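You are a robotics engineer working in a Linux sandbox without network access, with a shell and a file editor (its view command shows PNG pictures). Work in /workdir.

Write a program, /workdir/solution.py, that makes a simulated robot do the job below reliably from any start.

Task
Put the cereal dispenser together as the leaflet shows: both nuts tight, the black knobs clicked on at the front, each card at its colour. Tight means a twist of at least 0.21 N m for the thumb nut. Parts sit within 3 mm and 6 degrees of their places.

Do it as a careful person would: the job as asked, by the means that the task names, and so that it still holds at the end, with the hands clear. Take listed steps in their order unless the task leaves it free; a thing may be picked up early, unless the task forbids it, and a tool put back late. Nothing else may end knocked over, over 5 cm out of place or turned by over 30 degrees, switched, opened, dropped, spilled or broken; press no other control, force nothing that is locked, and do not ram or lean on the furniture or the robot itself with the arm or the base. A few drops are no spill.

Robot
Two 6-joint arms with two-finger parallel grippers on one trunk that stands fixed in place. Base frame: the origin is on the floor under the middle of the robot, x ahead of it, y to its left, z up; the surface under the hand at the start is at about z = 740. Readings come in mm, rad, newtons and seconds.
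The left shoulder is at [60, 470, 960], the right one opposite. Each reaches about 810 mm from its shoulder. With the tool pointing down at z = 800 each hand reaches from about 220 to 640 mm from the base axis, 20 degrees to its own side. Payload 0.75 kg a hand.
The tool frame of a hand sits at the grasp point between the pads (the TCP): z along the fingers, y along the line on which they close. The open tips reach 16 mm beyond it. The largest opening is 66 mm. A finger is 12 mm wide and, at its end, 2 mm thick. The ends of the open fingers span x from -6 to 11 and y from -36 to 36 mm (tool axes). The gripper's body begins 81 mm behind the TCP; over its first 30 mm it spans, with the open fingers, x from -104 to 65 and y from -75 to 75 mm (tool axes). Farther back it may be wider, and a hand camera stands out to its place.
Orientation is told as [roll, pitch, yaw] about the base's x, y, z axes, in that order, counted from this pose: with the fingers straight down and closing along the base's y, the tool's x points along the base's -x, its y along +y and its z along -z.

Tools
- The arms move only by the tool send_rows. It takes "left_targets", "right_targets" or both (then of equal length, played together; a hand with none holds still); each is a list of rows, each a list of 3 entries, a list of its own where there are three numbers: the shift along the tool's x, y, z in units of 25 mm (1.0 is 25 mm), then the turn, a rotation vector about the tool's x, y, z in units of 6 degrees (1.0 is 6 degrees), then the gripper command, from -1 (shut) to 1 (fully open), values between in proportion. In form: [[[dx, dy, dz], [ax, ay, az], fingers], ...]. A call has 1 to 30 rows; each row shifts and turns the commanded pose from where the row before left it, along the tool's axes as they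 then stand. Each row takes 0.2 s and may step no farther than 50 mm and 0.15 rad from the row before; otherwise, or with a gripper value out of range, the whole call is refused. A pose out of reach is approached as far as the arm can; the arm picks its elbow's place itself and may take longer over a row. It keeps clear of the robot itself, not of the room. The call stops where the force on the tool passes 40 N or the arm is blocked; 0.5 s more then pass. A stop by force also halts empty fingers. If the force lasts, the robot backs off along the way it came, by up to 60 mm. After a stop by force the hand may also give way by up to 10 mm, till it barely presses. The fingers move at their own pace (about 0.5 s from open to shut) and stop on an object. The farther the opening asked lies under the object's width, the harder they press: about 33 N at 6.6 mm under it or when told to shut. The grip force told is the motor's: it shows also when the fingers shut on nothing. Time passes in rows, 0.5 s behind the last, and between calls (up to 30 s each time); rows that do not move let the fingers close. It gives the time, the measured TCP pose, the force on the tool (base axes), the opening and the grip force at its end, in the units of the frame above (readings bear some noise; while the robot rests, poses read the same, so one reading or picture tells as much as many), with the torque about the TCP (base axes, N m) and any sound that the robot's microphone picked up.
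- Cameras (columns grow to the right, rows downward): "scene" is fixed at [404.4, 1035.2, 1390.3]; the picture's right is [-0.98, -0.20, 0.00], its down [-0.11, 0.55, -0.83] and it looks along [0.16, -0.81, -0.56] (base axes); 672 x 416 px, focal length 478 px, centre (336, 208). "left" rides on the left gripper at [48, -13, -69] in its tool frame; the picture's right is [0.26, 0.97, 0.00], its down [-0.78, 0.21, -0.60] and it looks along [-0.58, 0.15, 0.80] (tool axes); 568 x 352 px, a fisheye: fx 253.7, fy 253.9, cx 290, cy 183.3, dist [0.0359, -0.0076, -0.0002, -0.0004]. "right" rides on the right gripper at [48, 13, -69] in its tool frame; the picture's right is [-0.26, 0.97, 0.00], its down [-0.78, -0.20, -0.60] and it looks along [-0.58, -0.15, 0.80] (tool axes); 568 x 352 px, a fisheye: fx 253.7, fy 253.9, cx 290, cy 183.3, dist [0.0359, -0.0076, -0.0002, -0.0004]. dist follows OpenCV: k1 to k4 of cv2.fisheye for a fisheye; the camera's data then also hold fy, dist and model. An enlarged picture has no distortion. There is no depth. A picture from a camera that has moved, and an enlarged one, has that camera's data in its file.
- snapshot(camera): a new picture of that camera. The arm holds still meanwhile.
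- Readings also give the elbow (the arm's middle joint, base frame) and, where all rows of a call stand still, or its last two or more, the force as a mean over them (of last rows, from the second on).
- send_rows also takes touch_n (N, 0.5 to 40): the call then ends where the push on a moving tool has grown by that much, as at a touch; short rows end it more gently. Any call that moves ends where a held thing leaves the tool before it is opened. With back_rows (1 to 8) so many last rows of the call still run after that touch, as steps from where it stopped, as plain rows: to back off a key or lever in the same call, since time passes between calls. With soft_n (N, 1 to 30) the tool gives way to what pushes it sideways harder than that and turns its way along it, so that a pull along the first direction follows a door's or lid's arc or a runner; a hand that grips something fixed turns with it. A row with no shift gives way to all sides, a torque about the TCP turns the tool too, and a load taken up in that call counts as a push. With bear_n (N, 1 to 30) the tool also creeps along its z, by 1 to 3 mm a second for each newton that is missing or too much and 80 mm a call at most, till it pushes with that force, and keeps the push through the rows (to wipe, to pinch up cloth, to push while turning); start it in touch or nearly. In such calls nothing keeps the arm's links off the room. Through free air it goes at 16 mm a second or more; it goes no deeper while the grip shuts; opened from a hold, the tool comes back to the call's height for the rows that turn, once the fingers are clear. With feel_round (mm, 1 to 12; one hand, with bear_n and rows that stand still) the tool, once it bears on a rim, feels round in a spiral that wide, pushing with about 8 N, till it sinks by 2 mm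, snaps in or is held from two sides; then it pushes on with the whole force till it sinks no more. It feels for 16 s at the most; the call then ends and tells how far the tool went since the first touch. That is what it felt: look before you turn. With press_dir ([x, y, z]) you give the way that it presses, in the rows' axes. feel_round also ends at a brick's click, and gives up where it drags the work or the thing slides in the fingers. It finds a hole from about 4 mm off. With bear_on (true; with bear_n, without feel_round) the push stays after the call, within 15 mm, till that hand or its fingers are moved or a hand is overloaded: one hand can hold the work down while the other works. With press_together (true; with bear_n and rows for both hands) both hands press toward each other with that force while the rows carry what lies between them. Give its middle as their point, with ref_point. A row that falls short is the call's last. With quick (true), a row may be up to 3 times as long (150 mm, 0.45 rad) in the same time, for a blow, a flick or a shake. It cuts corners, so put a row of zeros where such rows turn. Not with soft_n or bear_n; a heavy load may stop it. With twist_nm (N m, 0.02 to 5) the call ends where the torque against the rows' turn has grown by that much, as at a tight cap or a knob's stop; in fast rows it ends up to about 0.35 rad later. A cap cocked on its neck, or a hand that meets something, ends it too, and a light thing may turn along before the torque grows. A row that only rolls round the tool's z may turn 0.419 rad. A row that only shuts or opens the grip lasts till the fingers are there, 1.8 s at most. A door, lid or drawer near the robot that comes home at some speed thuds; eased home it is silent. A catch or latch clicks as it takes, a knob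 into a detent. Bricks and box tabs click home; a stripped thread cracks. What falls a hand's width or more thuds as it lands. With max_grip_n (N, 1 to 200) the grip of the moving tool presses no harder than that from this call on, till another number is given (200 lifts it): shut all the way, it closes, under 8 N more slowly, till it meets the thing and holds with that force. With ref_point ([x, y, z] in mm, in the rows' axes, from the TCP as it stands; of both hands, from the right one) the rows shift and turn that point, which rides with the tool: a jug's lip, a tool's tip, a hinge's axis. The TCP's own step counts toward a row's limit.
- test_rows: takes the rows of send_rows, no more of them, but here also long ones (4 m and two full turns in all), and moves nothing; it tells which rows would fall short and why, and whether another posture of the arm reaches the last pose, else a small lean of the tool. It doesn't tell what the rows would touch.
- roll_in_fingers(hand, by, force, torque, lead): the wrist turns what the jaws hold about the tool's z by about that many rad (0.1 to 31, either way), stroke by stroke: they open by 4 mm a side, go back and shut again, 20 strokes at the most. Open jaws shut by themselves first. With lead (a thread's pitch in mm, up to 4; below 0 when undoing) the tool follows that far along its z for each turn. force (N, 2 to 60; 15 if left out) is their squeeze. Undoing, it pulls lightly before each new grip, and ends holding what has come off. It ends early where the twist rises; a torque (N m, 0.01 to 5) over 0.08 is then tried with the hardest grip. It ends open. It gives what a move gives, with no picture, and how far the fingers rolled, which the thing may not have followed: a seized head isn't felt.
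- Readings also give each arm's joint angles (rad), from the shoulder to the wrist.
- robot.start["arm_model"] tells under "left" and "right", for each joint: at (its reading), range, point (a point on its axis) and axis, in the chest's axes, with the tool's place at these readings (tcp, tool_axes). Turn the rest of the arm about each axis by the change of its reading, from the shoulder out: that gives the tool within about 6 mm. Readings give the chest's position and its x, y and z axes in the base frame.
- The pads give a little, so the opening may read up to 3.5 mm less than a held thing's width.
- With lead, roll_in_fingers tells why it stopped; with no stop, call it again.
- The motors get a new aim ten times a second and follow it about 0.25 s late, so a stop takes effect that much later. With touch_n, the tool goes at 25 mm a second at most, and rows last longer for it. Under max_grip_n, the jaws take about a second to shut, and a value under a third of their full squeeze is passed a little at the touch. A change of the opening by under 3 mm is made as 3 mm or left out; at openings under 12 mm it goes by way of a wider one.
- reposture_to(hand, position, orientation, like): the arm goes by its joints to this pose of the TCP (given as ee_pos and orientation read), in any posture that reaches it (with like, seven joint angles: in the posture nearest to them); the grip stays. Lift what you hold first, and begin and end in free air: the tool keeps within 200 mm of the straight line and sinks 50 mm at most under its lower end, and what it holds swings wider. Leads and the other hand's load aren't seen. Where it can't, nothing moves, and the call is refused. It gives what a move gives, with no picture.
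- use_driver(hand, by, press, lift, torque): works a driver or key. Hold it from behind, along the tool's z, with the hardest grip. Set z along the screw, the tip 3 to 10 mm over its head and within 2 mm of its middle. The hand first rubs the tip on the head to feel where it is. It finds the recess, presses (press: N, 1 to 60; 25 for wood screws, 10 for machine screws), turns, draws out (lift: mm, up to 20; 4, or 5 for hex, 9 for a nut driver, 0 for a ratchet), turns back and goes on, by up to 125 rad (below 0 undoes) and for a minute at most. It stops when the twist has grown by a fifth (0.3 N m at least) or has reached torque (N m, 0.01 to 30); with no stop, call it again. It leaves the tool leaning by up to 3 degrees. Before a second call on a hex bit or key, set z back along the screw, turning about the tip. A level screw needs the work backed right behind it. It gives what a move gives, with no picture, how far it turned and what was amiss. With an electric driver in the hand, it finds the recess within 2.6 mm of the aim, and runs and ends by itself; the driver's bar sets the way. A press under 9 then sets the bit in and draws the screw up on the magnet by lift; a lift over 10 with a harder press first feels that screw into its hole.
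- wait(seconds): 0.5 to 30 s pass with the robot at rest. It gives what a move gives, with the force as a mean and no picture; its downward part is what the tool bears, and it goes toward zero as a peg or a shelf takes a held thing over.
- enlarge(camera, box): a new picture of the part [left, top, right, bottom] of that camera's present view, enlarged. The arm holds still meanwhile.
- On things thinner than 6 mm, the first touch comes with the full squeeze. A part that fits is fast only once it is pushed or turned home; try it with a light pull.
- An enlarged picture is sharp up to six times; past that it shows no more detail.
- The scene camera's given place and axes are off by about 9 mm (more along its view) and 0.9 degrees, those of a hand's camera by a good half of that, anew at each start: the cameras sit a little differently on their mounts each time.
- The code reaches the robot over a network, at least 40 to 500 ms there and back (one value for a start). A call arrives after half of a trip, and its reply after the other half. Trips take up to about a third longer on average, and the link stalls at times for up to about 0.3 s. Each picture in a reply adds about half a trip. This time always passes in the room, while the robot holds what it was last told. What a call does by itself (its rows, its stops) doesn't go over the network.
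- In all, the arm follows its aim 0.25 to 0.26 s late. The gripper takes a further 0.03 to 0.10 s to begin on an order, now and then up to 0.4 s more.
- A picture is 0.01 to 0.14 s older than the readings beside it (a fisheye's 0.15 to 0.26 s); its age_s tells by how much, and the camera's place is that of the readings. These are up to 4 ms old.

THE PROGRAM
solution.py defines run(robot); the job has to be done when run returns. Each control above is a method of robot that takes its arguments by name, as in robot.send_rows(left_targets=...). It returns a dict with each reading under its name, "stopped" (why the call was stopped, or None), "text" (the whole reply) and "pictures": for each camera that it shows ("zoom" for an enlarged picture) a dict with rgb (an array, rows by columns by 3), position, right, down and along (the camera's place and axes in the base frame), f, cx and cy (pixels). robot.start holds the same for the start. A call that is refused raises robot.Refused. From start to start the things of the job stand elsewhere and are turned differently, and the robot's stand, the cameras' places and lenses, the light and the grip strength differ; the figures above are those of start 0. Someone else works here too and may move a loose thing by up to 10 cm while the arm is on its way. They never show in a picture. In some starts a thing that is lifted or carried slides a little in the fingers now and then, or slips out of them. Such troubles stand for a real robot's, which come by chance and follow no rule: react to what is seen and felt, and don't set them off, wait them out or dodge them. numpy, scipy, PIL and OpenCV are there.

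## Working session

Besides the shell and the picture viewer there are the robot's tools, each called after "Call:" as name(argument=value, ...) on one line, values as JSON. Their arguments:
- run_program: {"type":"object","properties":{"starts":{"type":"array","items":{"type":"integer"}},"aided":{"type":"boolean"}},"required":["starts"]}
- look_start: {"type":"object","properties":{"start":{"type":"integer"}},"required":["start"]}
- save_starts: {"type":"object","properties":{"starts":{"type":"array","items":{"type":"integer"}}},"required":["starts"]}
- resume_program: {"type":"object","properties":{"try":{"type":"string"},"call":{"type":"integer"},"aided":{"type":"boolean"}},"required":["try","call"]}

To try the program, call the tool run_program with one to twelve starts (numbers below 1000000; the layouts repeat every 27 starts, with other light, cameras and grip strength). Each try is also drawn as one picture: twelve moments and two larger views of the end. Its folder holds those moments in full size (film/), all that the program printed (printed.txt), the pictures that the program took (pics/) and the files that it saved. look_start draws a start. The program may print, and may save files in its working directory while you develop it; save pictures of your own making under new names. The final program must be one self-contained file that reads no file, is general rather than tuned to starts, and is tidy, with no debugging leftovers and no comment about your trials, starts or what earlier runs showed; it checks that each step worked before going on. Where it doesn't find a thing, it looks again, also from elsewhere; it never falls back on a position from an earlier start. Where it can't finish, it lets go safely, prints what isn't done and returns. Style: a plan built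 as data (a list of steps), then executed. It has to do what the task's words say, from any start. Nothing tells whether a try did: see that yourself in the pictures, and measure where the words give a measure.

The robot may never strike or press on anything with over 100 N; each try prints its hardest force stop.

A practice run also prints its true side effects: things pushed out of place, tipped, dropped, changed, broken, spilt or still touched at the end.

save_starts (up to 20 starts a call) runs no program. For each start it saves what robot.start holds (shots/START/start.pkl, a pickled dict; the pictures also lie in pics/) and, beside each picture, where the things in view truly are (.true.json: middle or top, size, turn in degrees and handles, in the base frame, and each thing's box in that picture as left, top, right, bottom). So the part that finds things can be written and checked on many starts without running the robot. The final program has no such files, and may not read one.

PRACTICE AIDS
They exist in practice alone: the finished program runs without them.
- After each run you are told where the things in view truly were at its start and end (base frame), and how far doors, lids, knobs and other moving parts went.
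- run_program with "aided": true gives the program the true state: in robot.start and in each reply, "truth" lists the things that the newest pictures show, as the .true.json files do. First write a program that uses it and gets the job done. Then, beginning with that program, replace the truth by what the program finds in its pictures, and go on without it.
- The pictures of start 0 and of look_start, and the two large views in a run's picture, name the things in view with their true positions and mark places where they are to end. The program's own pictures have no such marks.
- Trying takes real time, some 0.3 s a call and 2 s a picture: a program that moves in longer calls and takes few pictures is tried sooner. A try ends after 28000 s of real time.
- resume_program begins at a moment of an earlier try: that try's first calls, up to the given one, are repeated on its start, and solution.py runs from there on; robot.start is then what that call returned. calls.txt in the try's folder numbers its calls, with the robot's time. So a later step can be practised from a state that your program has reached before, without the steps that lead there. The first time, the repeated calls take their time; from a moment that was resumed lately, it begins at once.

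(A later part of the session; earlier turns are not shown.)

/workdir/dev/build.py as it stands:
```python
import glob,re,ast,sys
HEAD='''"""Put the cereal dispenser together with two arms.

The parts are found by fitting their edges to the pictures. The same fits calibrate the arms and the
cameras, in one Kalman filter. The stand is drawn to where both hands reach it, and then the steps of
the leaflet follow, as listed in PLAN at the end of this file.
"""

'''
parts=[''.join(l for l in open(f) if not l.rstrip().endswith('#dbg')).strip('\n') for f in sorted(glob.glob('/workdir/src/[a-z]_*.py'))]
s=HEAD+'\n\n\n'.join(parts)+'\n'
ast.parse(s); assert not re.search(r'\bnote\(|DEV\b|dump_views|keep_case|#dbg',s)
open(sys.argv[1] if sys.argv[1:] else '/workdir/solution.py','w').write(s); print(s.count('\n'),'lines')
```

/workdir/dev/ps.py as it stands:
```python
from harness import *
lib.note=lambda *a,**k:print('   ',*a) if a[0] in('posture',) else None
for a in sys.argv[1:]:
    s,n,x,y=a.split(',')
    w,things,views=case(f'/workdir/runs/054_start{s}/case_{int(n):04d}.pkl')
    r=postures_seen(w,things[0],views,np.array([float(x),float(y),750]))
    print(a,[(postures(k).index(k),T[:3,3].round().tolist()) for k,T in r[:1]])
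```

```bash
cd /workdir/dev && nproc && (time python3 ps.py 112,632,385,-170 111,879,530,-320 110,526,287,167 108,576,410,-100 2>&1 | grep -v '^    ' ) && (time python3 fake.py 2>&1 | cut -c1-200)
```

```text
2
112,632,385,-170 [(0, [374.0, -176.0, 740.0])]
111,879,530,-320 [(2, [535.0, -316.0, 739.0])]
110,526,287,167 [(0, [289.0, 166.0, 740.0])]
108,576,410,-100 [(0, [402.0, -87.0, 756.0])]
0 ok | drags 3 aside ['bridge', 'pan', 'hopper', 'chute', 'wheel'] free [] | staged [] max 2.9 12 s cpu 623 s
1 ok | drags 2 aside ['bridge', 'pan', 'wheel'] free [] | staged [] max 3.1 7 s cpu 572 s
2 ok | drags 2 aside ['bridge', 'hopper', 'bridge', 'hopper', 'wheel', 'knob'] free [] | staged ['bridge'] max 3.0 9 s cpu 581 s
3 ok | drags 5 aside ['bridge', 'pan', 'hopper', 'wheel'] free [] | staged [] max 1.5 10 s cpu 634 s
4 ok | drags 4 aside ['bridge', 'hopper', 'chute', 'wheel', 'knob'] free [] | staged [] max 1.8 11 s cpu 648 s
5 ok | drags 4 aside ['bridge', 'hopper', 'wheel', 'knob'] free [] | staged [] max 1.2 10 s cpu 622 s
6 ok | drags 4 aside ['bridge', 'hopper', 'bridge', 'wheel', 'knob'] free [] | staged ['card'] max 2.2 10 s cpu 650 s
7 ok | drags 2 aside ['bridge', 'hopper', 'chute', 'wheel'] free [] | staged [] max 1.9 8 s cpu 567 s
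8 ok | drags 2 aside ['bridge', 'lid', 'knob', 'lid', 'bridge', 'wheel', 'hopper', 'chute', 'wheel', 'knob', 'wheel', 'chute', 'hopper', 'pan', 'wheel', 'pan'] free [] | staged [] max 2.1 14 s cpu 689
9 ok | drags 5 aside ['bridge', 'pan', 'hopper', 'nut'] free [] | staged [] max 1.8 11 s cpu 663 s
10 ok | drags 2 aside ['bridge', 'hopper', 'chute', 'wheel', 'knob', 'lid'] free [] | staged ['lid'] max 3.4 18 s cpu 664 s
11 ok | drags 3 aside ['bridge', 'chute', 'wheel', 'knob'] free [] | staged [] max 1.8 9 s cpu 613 s
12 ok | drags 2 aside ['bridge'] free [] | staged [] max 3.5 7 s cpu 507 s
13 ok | drags 3 aside ['bridge', 'pan', 'wheel'] free [] | staged [] max 2.1 8 s cpu 595 s
14 ok | drags 3 aside ['bridge', 'pan', 'wheel'] free [] | staged [] max 4.4 8 s cpu 591 s
15 ok | drags 4 aside ['bridge', 'pan', 'wheel', 'chute', 'knob', 'hopper', 'wheel', 'hopper', 'nut'] free [] | staged ['nut'] max 2.8 13 s cpu 753 s
16 ok | drags 2 aside ['bridge', 'wheel'] free [] | staged [] max 5.8 7 s cpu 541 s
17 ok | drags 3 aside ['bridge', 'wheel'] free [] | staged [] max 3.2 8 s cpu 548 s
18 ok | drags 5 aside ['bridge', 'hopper', 'chute', 'wheel'] free [] | staged [] max 2.7 10 s cpu 662 s
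19 ok | drags 3 aside ['bridge', 'hopper', 'wheel'] free [] | staged [] max 1.6 8 s cpu 579 s
20 ok | drags 3 aside ['bridge', 'wheel', 'bridge', 'wheel', 'pan', 'knob', 'lid'] free [] | staged ['pan'] max 1.8 9 s cpu 675 s
21 ok | drags 3 aside ['bridge', 'hopper', 'bridge', 'hopper', 'chute', 'wheel', 'knob'] free [] | staged [] max 1.3 10 s cpu 638 s
22 ok | drags 3 aside ['bridge', 'pan', 'hopper', 'wheel'] free [] | staged [] max 1.8 8 s cpu 615 s
23 ok | drags 4 aside ['bridge', 'chute', 'wheel'] free [] | staged [] max 4.8 8 s cpu 596 s
24 ok | drags 2 aside ['bridge', 'hopper', 'bridge', 'wheel', 'knob', 'pan', 'wheel', 'pan'] free [] | staged [] max 1.8 10 s cpu 620 s
25 ok | drags 2 aside ['bridge'] free [] | staged [] max 1.6 7 s cpu 500 s
26 ok | drags 5 aside ['bridge', 'pan', 'chute', 'wheel'] free [] | staged [] max 1.7 9 s cpu 662 s
real	0m19.608s
user	0m19.544s
sys	0m0.060s

real	4m18.245s
user	4m16.940s
sys	0m0.743s
```

```bash
cd /workdir && cat src/h_looks.py
```

```text
# ------------------------------------------------------------------------------------------------
# Looking: pictures, the first survey of the table, and finding things again.
# ------------------------------------------------------------------------------------------------

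WHOLE_TABLE = (200, 840, -720, 660)
# Where a hand looks from in the survey: x, y toward its own side of the parts, yaw, tilt, roll.
FIRST_LOOKS = [(310, 90, 0, 12, 0), (400, 190, -70, 8, 0)]
MORE_LOOKS = [(470, 130, -15, 22, 15), (470, 380, 5, 18, -15), (270, 360, 5, 5, 0), (520, 270, -145, 8, 0)]
SPARE_LOOKS = [(330, 230, -30, 20, 10), (430, 480, -60, 10, 0), (400, 250, 60, 10, 0), (520, 300, -10, 30, 0)]
SURVEY_HEIGHT = 1030
SEARCHED = (340, 590), (-520, -260, 0, 260, 520)        # the x and y round which a lost thing is looked for
# Where a hand watches the other's work from: back toward the robot, toward its own side, and up.
WATCHING = [(190, 60, 130), (190, 140, 140), (170, 230, 150), (170, 300, 170),
            (150, 300, 230), (120, 380, 200), (180, 380, 120), (60, 400, 260)]


def snap(w, arm=None):
    name = arm.side if arm else "scene"
    return w.view(w.robot.snapshot(camera=name)["pictures"][name], arm)


def zoom(w, arm, point, radius):
    """A view of the surroundings of the point, by the arm's camera or the scene's; None if it is hidden."""
    name = arm.side if arm else "scene"
    plain = w.view(w.robot.start["pictures"][name], arm)
    if plain.sees(point + 0.5 * radius * np.vstack([np.eye(3), -np.eye(3)])).sum() < 2:
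        return snap(w, arm) if arm else None
    half = max(1.15 * radius * plain.f / norm(point - plain.T[:3, 3]), 48 if arm else 35)
    if half > 150:
        return snap(w, arm)
    size = np.rint(2 * half * np.array([1 if arm else plain.width / plain.height, 1]))
    corner = np.clip(np.rint(plain.project(point) - size / 2), 0, [plain.width, plain.height] - size)
    box = [int(v) for v in (*corner, *(corner + size))]
    return w.view(w.robot.enlarge(camera=name, box=box)["pictures"]["zoom"], arm)


def panorama(w):
    """The scene camera's view of the whole table, pieced together from enlargements."""
    plain = snap(w)
    tile, scale = np.array([252, 156]), 8 / 3
    uv = plain.project(list(itertools.product(np.linspace(*WHOLE_TABLE[:2], 20), np.linspace(-660, 560, 30), [780])))
    uv = uv[plain.inside(uv)]
    rgb = cv2.resize(plain.rgb, None, fx=scale, fy=scale, interpolation=cv2.INTER_CUBIC)
    first = uv.min(0) // 3 * 3
    for cell in np.unique((uv - first) // tile, axis=0):
        corner = np.minimum(first + cell * tile, ([plain.width, plain.height] - tile) // 3 * 3)
        picture = w.robot.enlarge(camera="scene", box=[int(v) for v in (*corner, *(corner + tile))])["pictures"]["zoom"]
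        (u, v), (rows, columns) = np.rint(corner * scale).astype(int), picture["rgb"].shape[:2]
        patch = rgb[v:v + rows, u:u + columns]
        patch[:] = np.clip(picture["rgb"] * (patch.mean((0, 1)) / picture["rgb"].mean((0, 1))), 0, 255)
    return w.view(dict(picture, rgb=rgb, cx=picture["cx"] + u, cy=picture["cy"] + v))


def gauge_mount(w, arm):
    """Learn from the fingers' edges how the camera sits on the hand."""
    view = w.view(w.robot.enlarge(camera=arm.side, box=[170, 90, 410, 330])["pictures"]["zoom"], arm)
    view.blinds = []
    fingers = Thing(Kind("fingers", finger_edges(arm.width), 0, 1))
    fingers.parent = arm
    found = w.sight(view, [fingers], 0.6, 0.1, starts=96)
    note("fingers", arm.side, round(found.match, 2), arm.camera.local[:3, 3].round(1))  #dbg
    return found.match >= 0.6


def resting_play(T, shift, turn):
    """The covariance of a resting thing's pose. One that lies on another thing may also lean."""
    rise, lean = (shift, 1.5 * shift) if is_raised(T) else (0.8, 0.3)
    return spread(T, (shift, shift, rise), (lean, lean, turn), T[:3, 3])


def judge(w, views, kind, T, but=(), slack=3.0):
    """How well such a thing, standing at about T, matches the views, and its best pose.

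    The things left out of the room are the one looked for, if it is known, and those that ride on it."""
    if but:
        T = min(kind.variants(T), key=lambda P: apart(P, but[0].T)[1]) if kind.period else pose(T[:3, 3], rz(yaw_of(but[0].T)))
    pivot, others = T[:3, 3], w.bodies(but)
    bodies = [(kind.shape, T)] + [(rider.kind.shape, T @ inv(but[0].T) @ rider.T) for rider in but[1:]]
    cov = resting_play(T, slack, 70 * slack / kind.shape.radius if kind.period else 0)
    found = fit(views, bodies, pivot, cov, others, most=250, starts=8)
    return found.match * min(1.0, found.count / 70), right_way_round(views, kind, found.move @ T, others)


def right_way_round(views, kind, T, others):
    """T, or T turned to the pose that looks nearly the same, whichever shows the marks better."""
    if not kind.shape.marks:
        return T
    poses = T, T @ (pose((0, 2 * PADDLES, 0), rz(math.pi)) if kind is WHEEL else pose(R=rz(math.pi / 2)))
    fits = [fit(views, [(kind.shape.marks_alone, P)], P[:3, 3], spread(P, 0.4, 0.3, P[:3, 3]), others, most=120, starts=2)
            for P in poses]
    shown = [(found.match - 0.22) * found.count for found in fits]      # hidden marks count neither for nor against
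    note("way round", kind.name, np.round(shown, 1), level=2)  #dbg
    return poses[int(shown[1] > shown[0] + 1)]


def rests(kind):
    """How a fallen thing may rest. A wide one may also be propped up at an end or a side."""
    sides = zip((ry, rx), kind.shape.bounds[1]) if kind in (BRIDGE, PAN, LID) else ()
    return [FLAT, RAISED] + [pose(up * UP, turn(up / half)) for turn, half in sides for up in (9, 21) if up < half / 2]


def can_rest(w, kind, T, but=()):
    """Whether such a thing could rest at T: where no other stands, or raised by one."""
    if is_raised(T):
        points = apply(T, np.vstack([np.zeros(3), kind.shape.skin(7)]))
        gaps = np.min([shape.distance(apply(inv(P), points)) for shape, P in w.bodies(but)], 0)
        return abs(gaps.min()) < 6 and (gaps[0] < 7 or kind.shape.radius > 40)      # a small thing is borne at its middle
    overlap = max(17 if but else 8, kind.shape.radius / 5)      # one that is looked for again may lie closer
    return all(gap(kind.footprint(T), thing.footprint) >= -overlap for thing in w.things
               if thing not in but and thing.parent not in w.arms)


def candidates(w, floor, kind, count, but=(), rest=FLAT):
    """Likely poses of such a thing where no other stands, as (match, pose), best first."""
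    found = []
    for score, T in floor.search(kind, count + 3, rest):
        if len(found) < count and can_rest(w, kind, T, but):
            match, T = judge(w, floor.views, kind, T, but, 1.5 * floor.cell)
            found.append((match + score, match, T))
    found.sort(key=lambda c: -c[0])
    note("candidates", kind.name, rest[2, 3], *[f"{c[0] - c[1]:.2f}/{c[1]:.2f}@{c[2][:2, 3].round()}" for c in found], level=2)  #dbg
    return [c[1:] for c in found]


def discover(w, views, kinds, least, cell):
    """Add the things of these kinds that the views show and that aren't known yet."""
    floor = Floor([w.recall(view) for view in views], WHOLE_TABLE, cell, [thing.body for thing in w.of(LEAFLET)])
    for kind in kinds:
        if len(w.of(kind)) == kind.count:
            continue
        for match, T in candidates(w, floor, kind, kind.count + 2):
            if match >= least * kind.plain and len(w.of(kind)) < kind.count and can_rest(w, kind, T):
                thing = w.rest(Thing(kind), T, 20, 4)
                w.anchor(max(views, key=lambda view: len(view.edge_points([thing.body], (), 700)[0])), thing, T)
                for view in views:
                    w.sight(view, [thing], 0.8 * least * kind.plain, most=300, starts=8)


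def discover_leaflet(w, views):
    """Add the leaflet, which stands behind the parts and faces the robot, if the views show it."""
    best = 0.0, None
    for _, T in Floor([w.recall(view) for view in views], (560, 840, -640, 640), 4.0).search(LEAFLET, 12):
        if can_rest(w, LEAFLET, T):
            cov = spread(T, (35, 6, 1), (0.2, 0.2, 1.5), T[:3, 3])
            found = fit(views, [(LEAFLET.shape, T)], T[:3, 3], cov, w.bodies(), most=200, starts=16)
            best = max(best, (found.match, found.move @ T), key=lambda c: c[0])
    note("leaflet", round(best[0], 2), None if best[1] is None else best[1][:2, 3])  #dbg
    if best[0] >= 0.33:
        w.rest(Thing(LEAFLET), best[1], 3, 1)


def spot_bridge(view):
    """The bridge's best match in a view whose pose is still uncertain, and its pose there."""
    best = 0.0, None
    for _, T in Floor([view], (240, 640, -420, 420), 4.0).search(BRIDGE, 4):
        pivot = T[:3, 3]
        ray = unit(pivot - view.T[:3, 3])
        cov = spread(T, (9, 5, 1), (4, 4, 2.5), pivot) + np.pad(np.outer(ray, ray) * 18 ** 2, (0, 3))
        found = fit([view], [(BRIDGE.shape, T)], pivot, cov, starts=40)
        if found.match > best[0] and found.count > 170:
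            best = found.match, found.move @ T
    return best


def register(w, view):
    """Lay a view onto the known things, then learn from each of them. Tells whether that worked."""
    things = [thing for thing in w.things if thing.kind not in (LEAFLET, HOPPER)]
    found = w.sight(view, things, 0.45, 1.5, starts=64)
    note("register", round(found.match, 2), found.count, level=2)  #dbg
    if found.match < 0.45 or found.count < 60:
        return False
    for thing in things:
        w.sight(view, [thing], 0.42, most=300, starts=8)
    return True


def survey_look(w, arm, middle, look, opening=WIDE):
    """A view from one of the survey's poses, or from as near to it as the arm reaches."""
    x, y, yaw, tilt, roll = look
    side = -arm.sign
    dx, dy = spots(w.surveys, 30)[-1]      # a new survey looks from new places
    T = pose((x + dx, middle + y * side + dy, SURVEY_HEIGHT), aimed(yaw * side * DEG, tilt * DEG) @ rx(roll * side * DEG))
    inward = (parked(arm)[:3, 3] - T[:3, 3]) / 12
    T = next(shifted(T, k * inward) for k in range(13) if k == 12 or arm.solve(shifted(T, (k - 1) * inward), SPARE) is not None)
    travel(w, arm, T, opening)
    return snap(w, arm)


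def find_bearings(w, arm):
    """Look from one place after another till the bridge is seen. Gives that view and the others."""
    views = []
    for look in FIRST_LOOKS + SPARE_LOOKS + MORE_LOOKS:
        views.append(survey_look(w, arm, 0, look))
        if len(views) == 1 or not w.gauged[arm.side]:
            w.gauged[arm.side] = gauge_mount(w, arm)
        match, T = spot_bridge(w.recall(views[-1]))
        note("bridge", arm.side, round(match, 2))  #dbg
        if match >= 0.66:
            bridge = (w.of(BRIDGE) or [w.rest(Thing(BRIDGE), T, 60, 15)])[0]
            w.anchor(views[-1], bridge, min(BRIDGE.variants(T), key=lambda P: apart(P, bridge.T)[1]))
            w.sight(views[-1], [bridge])
            return views[-1], views[:-1]
    raise Trouble("the bridge was not seen")


def recalibrate(w, views):
    """Learn everything anew from the views, now that the errors are roughly known. Gives those that fit."""
    for arm in w.arms:
        arm.nudge(np.r_[np.zeros(6), -arm.errors[6:]])
        w.admit(arm, np.r_[[0.8 * DEG] * 6, ARM_DOUBT[6:]])
    w.admit(w.scene, doubts(10, 0.6))
    for thing in w.things:
        w.rest(thing, thing.T, 3, 1)
    return [view for view in views if register(w, view)]


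def survey(w):
    """Find all things, and with them the errors of the arms and the cameras."""
    w.reset()
    w.surveys += 1
    for arm in sorted(w.arms, key=lambda arm: arm.sign):
        travel(w, arm, parked(arm), WIDE)
    placed, others = [], [panorama(w)]
    for arm in w.arms:
        first, earlier = find_bearings(w, arm)
        placed.append(first)
        others += earlier + [survey_look(w, arm, w.of(BRIDGE)[0].T[1, 3], look) for look in FIRST_LOOKS[1:] + MORE_LOOKS]
        travel(w, arm, parked(arm), 24)
        gauge_mount(w, arm)
    others = others[1:] + others[:1]
    discover(w, placed, (STAND,), 0.44, 3.0)
    for least in (0.55, 0.48):
        discover(w, placed, (STAND, LID, CHUTE, FULL_RACK, WHEEL), least, 3.0)
        placed += [view for view in others if view not in placed and register(w, view)]
    discover(w, placed, (STAND, PAN, LID, CHUTE, FULL_RACK, WHEEL), 0.4, 3.0)
    placed = recalibrate(w, placed + [view for view in others if view not in placed])
    for look in [None] + SPARE_LOOKS:
        for arm in w.arms if look else ():
            view = survey_look(w, arm, w.of(BRIDGE)[0].T[1, 3], look)
            placed += [view] if register(w, view) else []
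            travel(w, arm, parked(arm))
        if not w.of(LEAFLET):
            discover_leaflet(w, placed)
        discover(w, placed, KIT, 0.34, 2.0)
        missing = [kind.name for kind in (*KIT, LEAFLET) if len(w.of(kind)) < kind.count]
        if not missing:
            break
    else:
        raise Trouble("not found: " + ", ".join(missing))
    w.table = surely_table(w)
    unpack_rack(w)
    dump_views(w, placed)  #dbg


def surely_table(w):
    """The corners of the rectangle round all things, square to the leaflet and so to the table."""
    R = w.of(LEAFLET)[0].T[:2, :2]
    corners = np.vstack([thing.footprint for thing in w.things]) @ R
    low, high = corners.min(0), corners.max(0)
    return rect(*(high - low) / 2, 0, *(high + low) / 2)[:, :2] @ R.T


def unpack_rack(w):
    """From now on, take the rack and the two cards in it as three things."""
    rack = w.of(FULL_RACK)[0]
    rack.kind = RACK
    w.rest(rack, min(RACK.variants(rack.T), key=lambda T: -T[0, 1]), 1.5, 1.5)
    for k in (-1, 1):
        card = Thing(CARD)
        w.put(card, rack, rack.T @ pose((0, 24 * k, 5)), (0.6, 0.4, 0.2), (1, 0.2, 0.5))
        w.things.append(card)


def observe(w, things, point, radius, cameras, **effort):
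    """Learn where the things are from these arms' cameras (None: the scene's). Gives how well each matched."""
    views = [view for view in (zoom(w, arm, point, radius) for arm in cameras) if view]
    keep_case(w, things, views)  #dbg
    matches = [locate(w, thing, views, **effort) for thing in things]
    dump_views(w, views, things[0].kind.name)  #dbg
    return matches, views


def locate(w, thing, views, **effort):
    """Fit the thing to all the views at once, then learn from each. Gives how well it matched."""
    pivot, radius, least = thing.middle, thing.kind.shape.radius, 0.33 * thing.kind.plain
    group = [thing] + w.riding(thing) * (thing.parent is None)
    floor = doubts(0.8, 0.8 / radius / DEG)
    if thing.parent in w.arms:      # it may have slid or swung between the pads
        doubtful, jolt = 0.36, ((7, 0.3, 12), (1, 16, 1), thing.parent.T @ pose(PAD))
    else:                           # or have been pushed along the table
        doubtful, jolt = 0.47 * (thing.parent is None), (9 * ON_TABLE[0], 450 / radius * ON_TABLE[1], thing.T)

    def fit_all(more, **effort):
        cov = 1.5 * w.doubt(thing, thing.parent, pivot)[0] + np.diag(floor ** 2) + more
        return fit([w.recall(view) for view in views], [t.body for t in group], pivot, cov, w.bodies(group), most=400, **effort)

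    together = fit_all(0, **effort)
    if together.firm < doubtful * thing.kind.plain:
        farther = fit_all(spread(jolt[2], *jolt[:2], pivot), starts=96)
        note("farther", thing.kind.name, round(together.firm, 2), round(farther.firm, 2), (twist_of(farther.move, pivot) * [1, 1, 1, 57, 57, 57]).round(1), level=2)  #dbg
        if farther.firm > max(least, together.firm + 0.1):
            w.loosen(thing, *jolt)
            together = farther
    if together.match >= least and together.count >= 20:
        w.learn(w.doubt(thing, thing.parent, pivot)[1], together, 2 * floor)
    fits = [w.sight(view, [thing], least, starts=8) for view in views]
    note("see", thing.kind.name, f"all {together.match:.2f} {together.firm:.2f} {(twist_of(together.move, pivot) * [1, 1, 1, 57, 57, 57]).round(1)}", *[f"{view_name(w, v)} {f.match:.2f} {f.firm:.2f}/{f.count} {(twist_of(f.move, pivot) * [1, 1, 1, 57, 57, 57]).round(1)}" for v, f in zip(views, fits)], level=2)  #dbg
    alone = sum(found.firm * found.count for found in fits) / (10 + sum(found.count for found in fits))
    return max(alone, together.firm * (len(group) > 1)) / thing.kind.plain


def steady(w, arm, but):
    """Correct the arm's errors by the other things that its camera sees from here."""
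    view = snap(w, arm)
    for thing in w.things:
        if thing not in but and thing.parent is None and thing.kind not in (LEAFLET, HOPPER, PAN):
            if norm(thing.middle - view.T[:3, 3]) < 400 and view.inside(view.project(thing.middle), 20):
                w.loosen(thing, 0.7 * ON_TABLE[0], 0.5 * ON_TABLE[1])
                w.sight(view, [thing], 0.5, 0.3, most=300, starts=8)


def watch(w, arm, point, busy=None):
    """Take a free hand to where its camera sees the point, clear of where the other is to be. Tells if it could."""
    room = Room(w, arm, alone=busy is None)
    if busy is not None:
        room.expect(w.other(arm), busy)
    for back, aside, up in WATCHING:
        T = gazing(arm, point + (-back, -aside * arm.sign, up), point)
        q = arm.solve(T, SPARE)
        if q is not None and room.clear(q, WIDE, True) and room.leeway(q, WIDE) > LEEWAY + 10:
            if busy is None or route(w, arm, q, WIDE):
                travel(w, arm, T, WIDE)
                return True
    return False


def gaze_at(w, point, turn):
    """Take a hand to where it looks down on the point from about this side. Gives that hand, or None."""
    for arm in sorted(w.arms, key=lambda arm: norm(arm.shoulder - point) + 1000 * bool(arm.held)):
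        outward = math.atan2(*(point - arm.shoulder)[1::-1])
        poses = (gazing(arm, point + rz(outward + turn) @ [-back, 0, 0] + 300 * UP, point) for back in (130, 200, 270, 340))
        for T in [T for T in poses if arm.solve(T, SPARE) is not None][:1]:
            with contextlib.suppress(Trouble):
                travel(w, arm, T, None if arm.held else WIDE)
                return arm
    return None


def around(point, reach):
    """The window of the table within this reach of the point."""
    return np.clip(np.repeat(point[:2], 2) + reach * np.array([-1, 1, -1, 1]), *np.reshape(WHOLE_TABLE, (2, 2)).T.repeat(2, 1))


def postures_seen(w, thing, views, point):
    """The ways of resting near the point that match these close views, as (kind, pose), best first."""
    kinds, radius, others, options = postures(thing.kind), thing.kind.shape.radius, w.bodies([thing]), []
    floor = Floor(views, around(point, 1.5 * radius + 15), 1.5 if radius < 40 else 2.0)

    def fitted(kind, T, views, slack):
        cov = resting_play(T, slack, 60 * slack / radius * bool(kind.period))
        return fit(views, [(kind.shape, T)], T[:3, 3], cov, others, most=300, starts=16)

    for rest in rests(thing.kind):
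        peaks = {kind: [T for _, T in floor.search(kind, 2, rest)] for kind in kinds}
        hubs = [T for kind in kinds if not kind.period for T in peaks[kind]]      # straight edges don't mislead a round outline
        for kind in kinds:
            poses = [T @ pose(R=rz(turn)) for starts, turns in ((peaks[kind], QUARTERS), (hubs, ALL_ROUND[::2]))
                     for T in starts for turn in turns] if kind.period else hubs
            rough = sorted(((found := fitted(kind, T, views, 4)).match * found.count, k, found.move @ T)
                           for k, T in enumerate(poses) if rest is FLAT or can_rest(w, kind, T, [thing]))
            for T in [T for _, _, T in rough if can_rest(w, kind, T, [thing])][-4:]:
                fits = [fitted(kind, T, [view], 2) for view in views]
                matches, firm, counts = np.array([(found.match, found.firm, found.count) for found in fits]).T
                trust = 1.0 if rest is FLAT else 0.85       # with more play, chance edges match better
                options.append((trust * matches @ counts, trust * firm @ counts / (100 + counts.sum()), kind, T))
    options.sort(key=lambda option: -option[0])
    note("posture", *list(dict.fromkeys(f"{kinds.index(o[2])}:{o[0] // 10 * 10:.0f}/{o[1]:.2f}@{(o[3][:3, 3] - TABLE * UP).round().astype(int)}{yaw_of(o[3]) / DEG + 0.01:.0f}" for o in options))[:5])  #dbg
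    return [(kind, T) for explained, firm, kind, T in options
            if min(explained / 125, firm / (0.3 if kind.period else 0.23)) >= kind.plain]


def close_views(w, point, radius, turn):
    """Enlarged views of the point from two sides, and from the scene camera."""
    views = [zoom(w, gaze_at(w, point, turn + side), point, radius) for side in (-0.7, 0.7)]
    return list(filter(None, views + [zoom(w, None, point, radius)]))


def look_nearby(w, near):
    """Look at the surroundings of a place from more and more sides. Yields the views so far, a window, and the side."""
    views = []
    for reach, turn in ((150, 0), (170, 0.9), (220, -0.9), (600, 0)):
        arm = gaze_at(w, near, turn)
        views += filter(None, [arm and snap(w, arm), zoom(w, None, near, reach) if reach < 300 else panorama(w)])
        yield [w.recall(view) for view in views], around(near, reach), turn


def look_all_over(w, near):
    """The same for one part of the table after another, nearest first."""
    for point in sorted(np.array(list(itertools.product(*SEARCHED, [TABLE + 10]))), key=lambda point: norm(point - near)):
        arms = (gaze_at(w, point, turn) for turn in (-0.5, 0.5))
        views = filter(None, [arm and snap(w, arm) for arm in arms] + [zoom(w, None, point, 170)])
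        yield [w.recall(view) for view in views], around(point, 170), 0.3


def standing_finds(w, thing, near, look):
    """Yields where the thing is seen to stand as it did: (kind, pose, views)."""
    for views, window, _ in look(w, near):
        floor = Floor(views, window, 2.0, [t.body for t in w.of(LEAFLET)])
        for match, T in candidates(w, floor, thing.kind, 3, [thing, *w.riding(thing)])[:1]:
            if match >= 0.38 * thing.kind.plain:
                yield thing.kind, T, views


def fallen_finds(w, thing, near, look):
    """Yields where and how the thing is seen to lie, from close by: (kind, pose, views)."""
    radius, dismissed = thing.kind.shape.radius, []

    def suspects():
        yield near, 0
        for views, window, turn in look(w, near):
            keep_case(w, [thing], views)  #dbg
            floor = Floor(views, window, 2.0, w.bodies([thing]))
            shaped = sorted((-match, *apply(T, kind.shape.middle)) for kind in postures(thing.kind) for rest in (FLAT, RAISED)
                            for match, T in candidates(w, floor, kind, 3, [thing], rest)[:1] if match >= 0.3 * kind.plain)
            low, high = ([T[:3, 3] + 10 * UP for _, T in floor.blots(radius, 12, rest) if can_rest(w, NUT, T, [thing])]
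                         for rest in (FLAT, RAISED))
            note("suspects", np.round(low[:3]).tolist(), np.round(high[:3]).tolist(), np.round(shaped, 2).tolist())  #dbg
            more = len(views) // 4
            for point in low[:1] + [np.array(found[1:]) for found in shaped] + high[:1 + more] + low[1:2 + more]:
                yield point, turn / 2

    for point, turn in suspects():
        if all(norm(point - other) > radius for other in dismissed):
            dismissed.append(point)
            close = close_views(w, point, radius + 25, turn)
            keep_case(w, [thing], close)  #dbg
            yield from ((kind, T, close) for kind, T in postures_seen(w, thing, [w.recall(view) for view in close], point))


class Lost(Trouble):
    """A thing was looked for all over the table in vain."""


def find_again(w, thing, fallen=False, looks=(look_nearby, look_all_over)):
    """Search for a thing that isn't where it was. One that has fallen may lie toppled, or on another."""
    thing.missing = True
    near = np.r_[thing.middle[:2], TABLE + 10]
    searches = [fallen_finds] if thing.kind.after or fallen and len(postures(thing.kind)) > 1 else [standing_finds, fallen_finds]
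    found = next((found for look in looks for search in searches for found in search(w, thing, near, look)), None)
    if not found:
        raise Lost(f"the {thing.kind.name} was not found again")
    thing.kind, T, views = found
    w.lodge(thing, T, 2, 2)
    thing.missing = False
    for view in views:
        w.sight(view, [thing], 0.33 * thing.kind.plain)
    note("found again", thing.kind.name, postures(thing.kind).index(thing.kind), (thing.T[:3, 3] - TABLE * UP).round(), round(yaw_of(T) / DEG), "lean", round(angle_between(thing.T[:3, 2], UP) / DEG))  #dbg
    dump_views(w, views, "found")  #dbg
```

```bash
cd /workdir && python3 dev/build.py && python3 -m pyflakes solution.py 2>&1 | head; cp solution.py dev/solution_057.py; grep -n -i -E "start [0-9]|run 0|trial|debug|TODO" solution.py | head
```

```text
3173 lines
python3.13: No module named pyflakes
```

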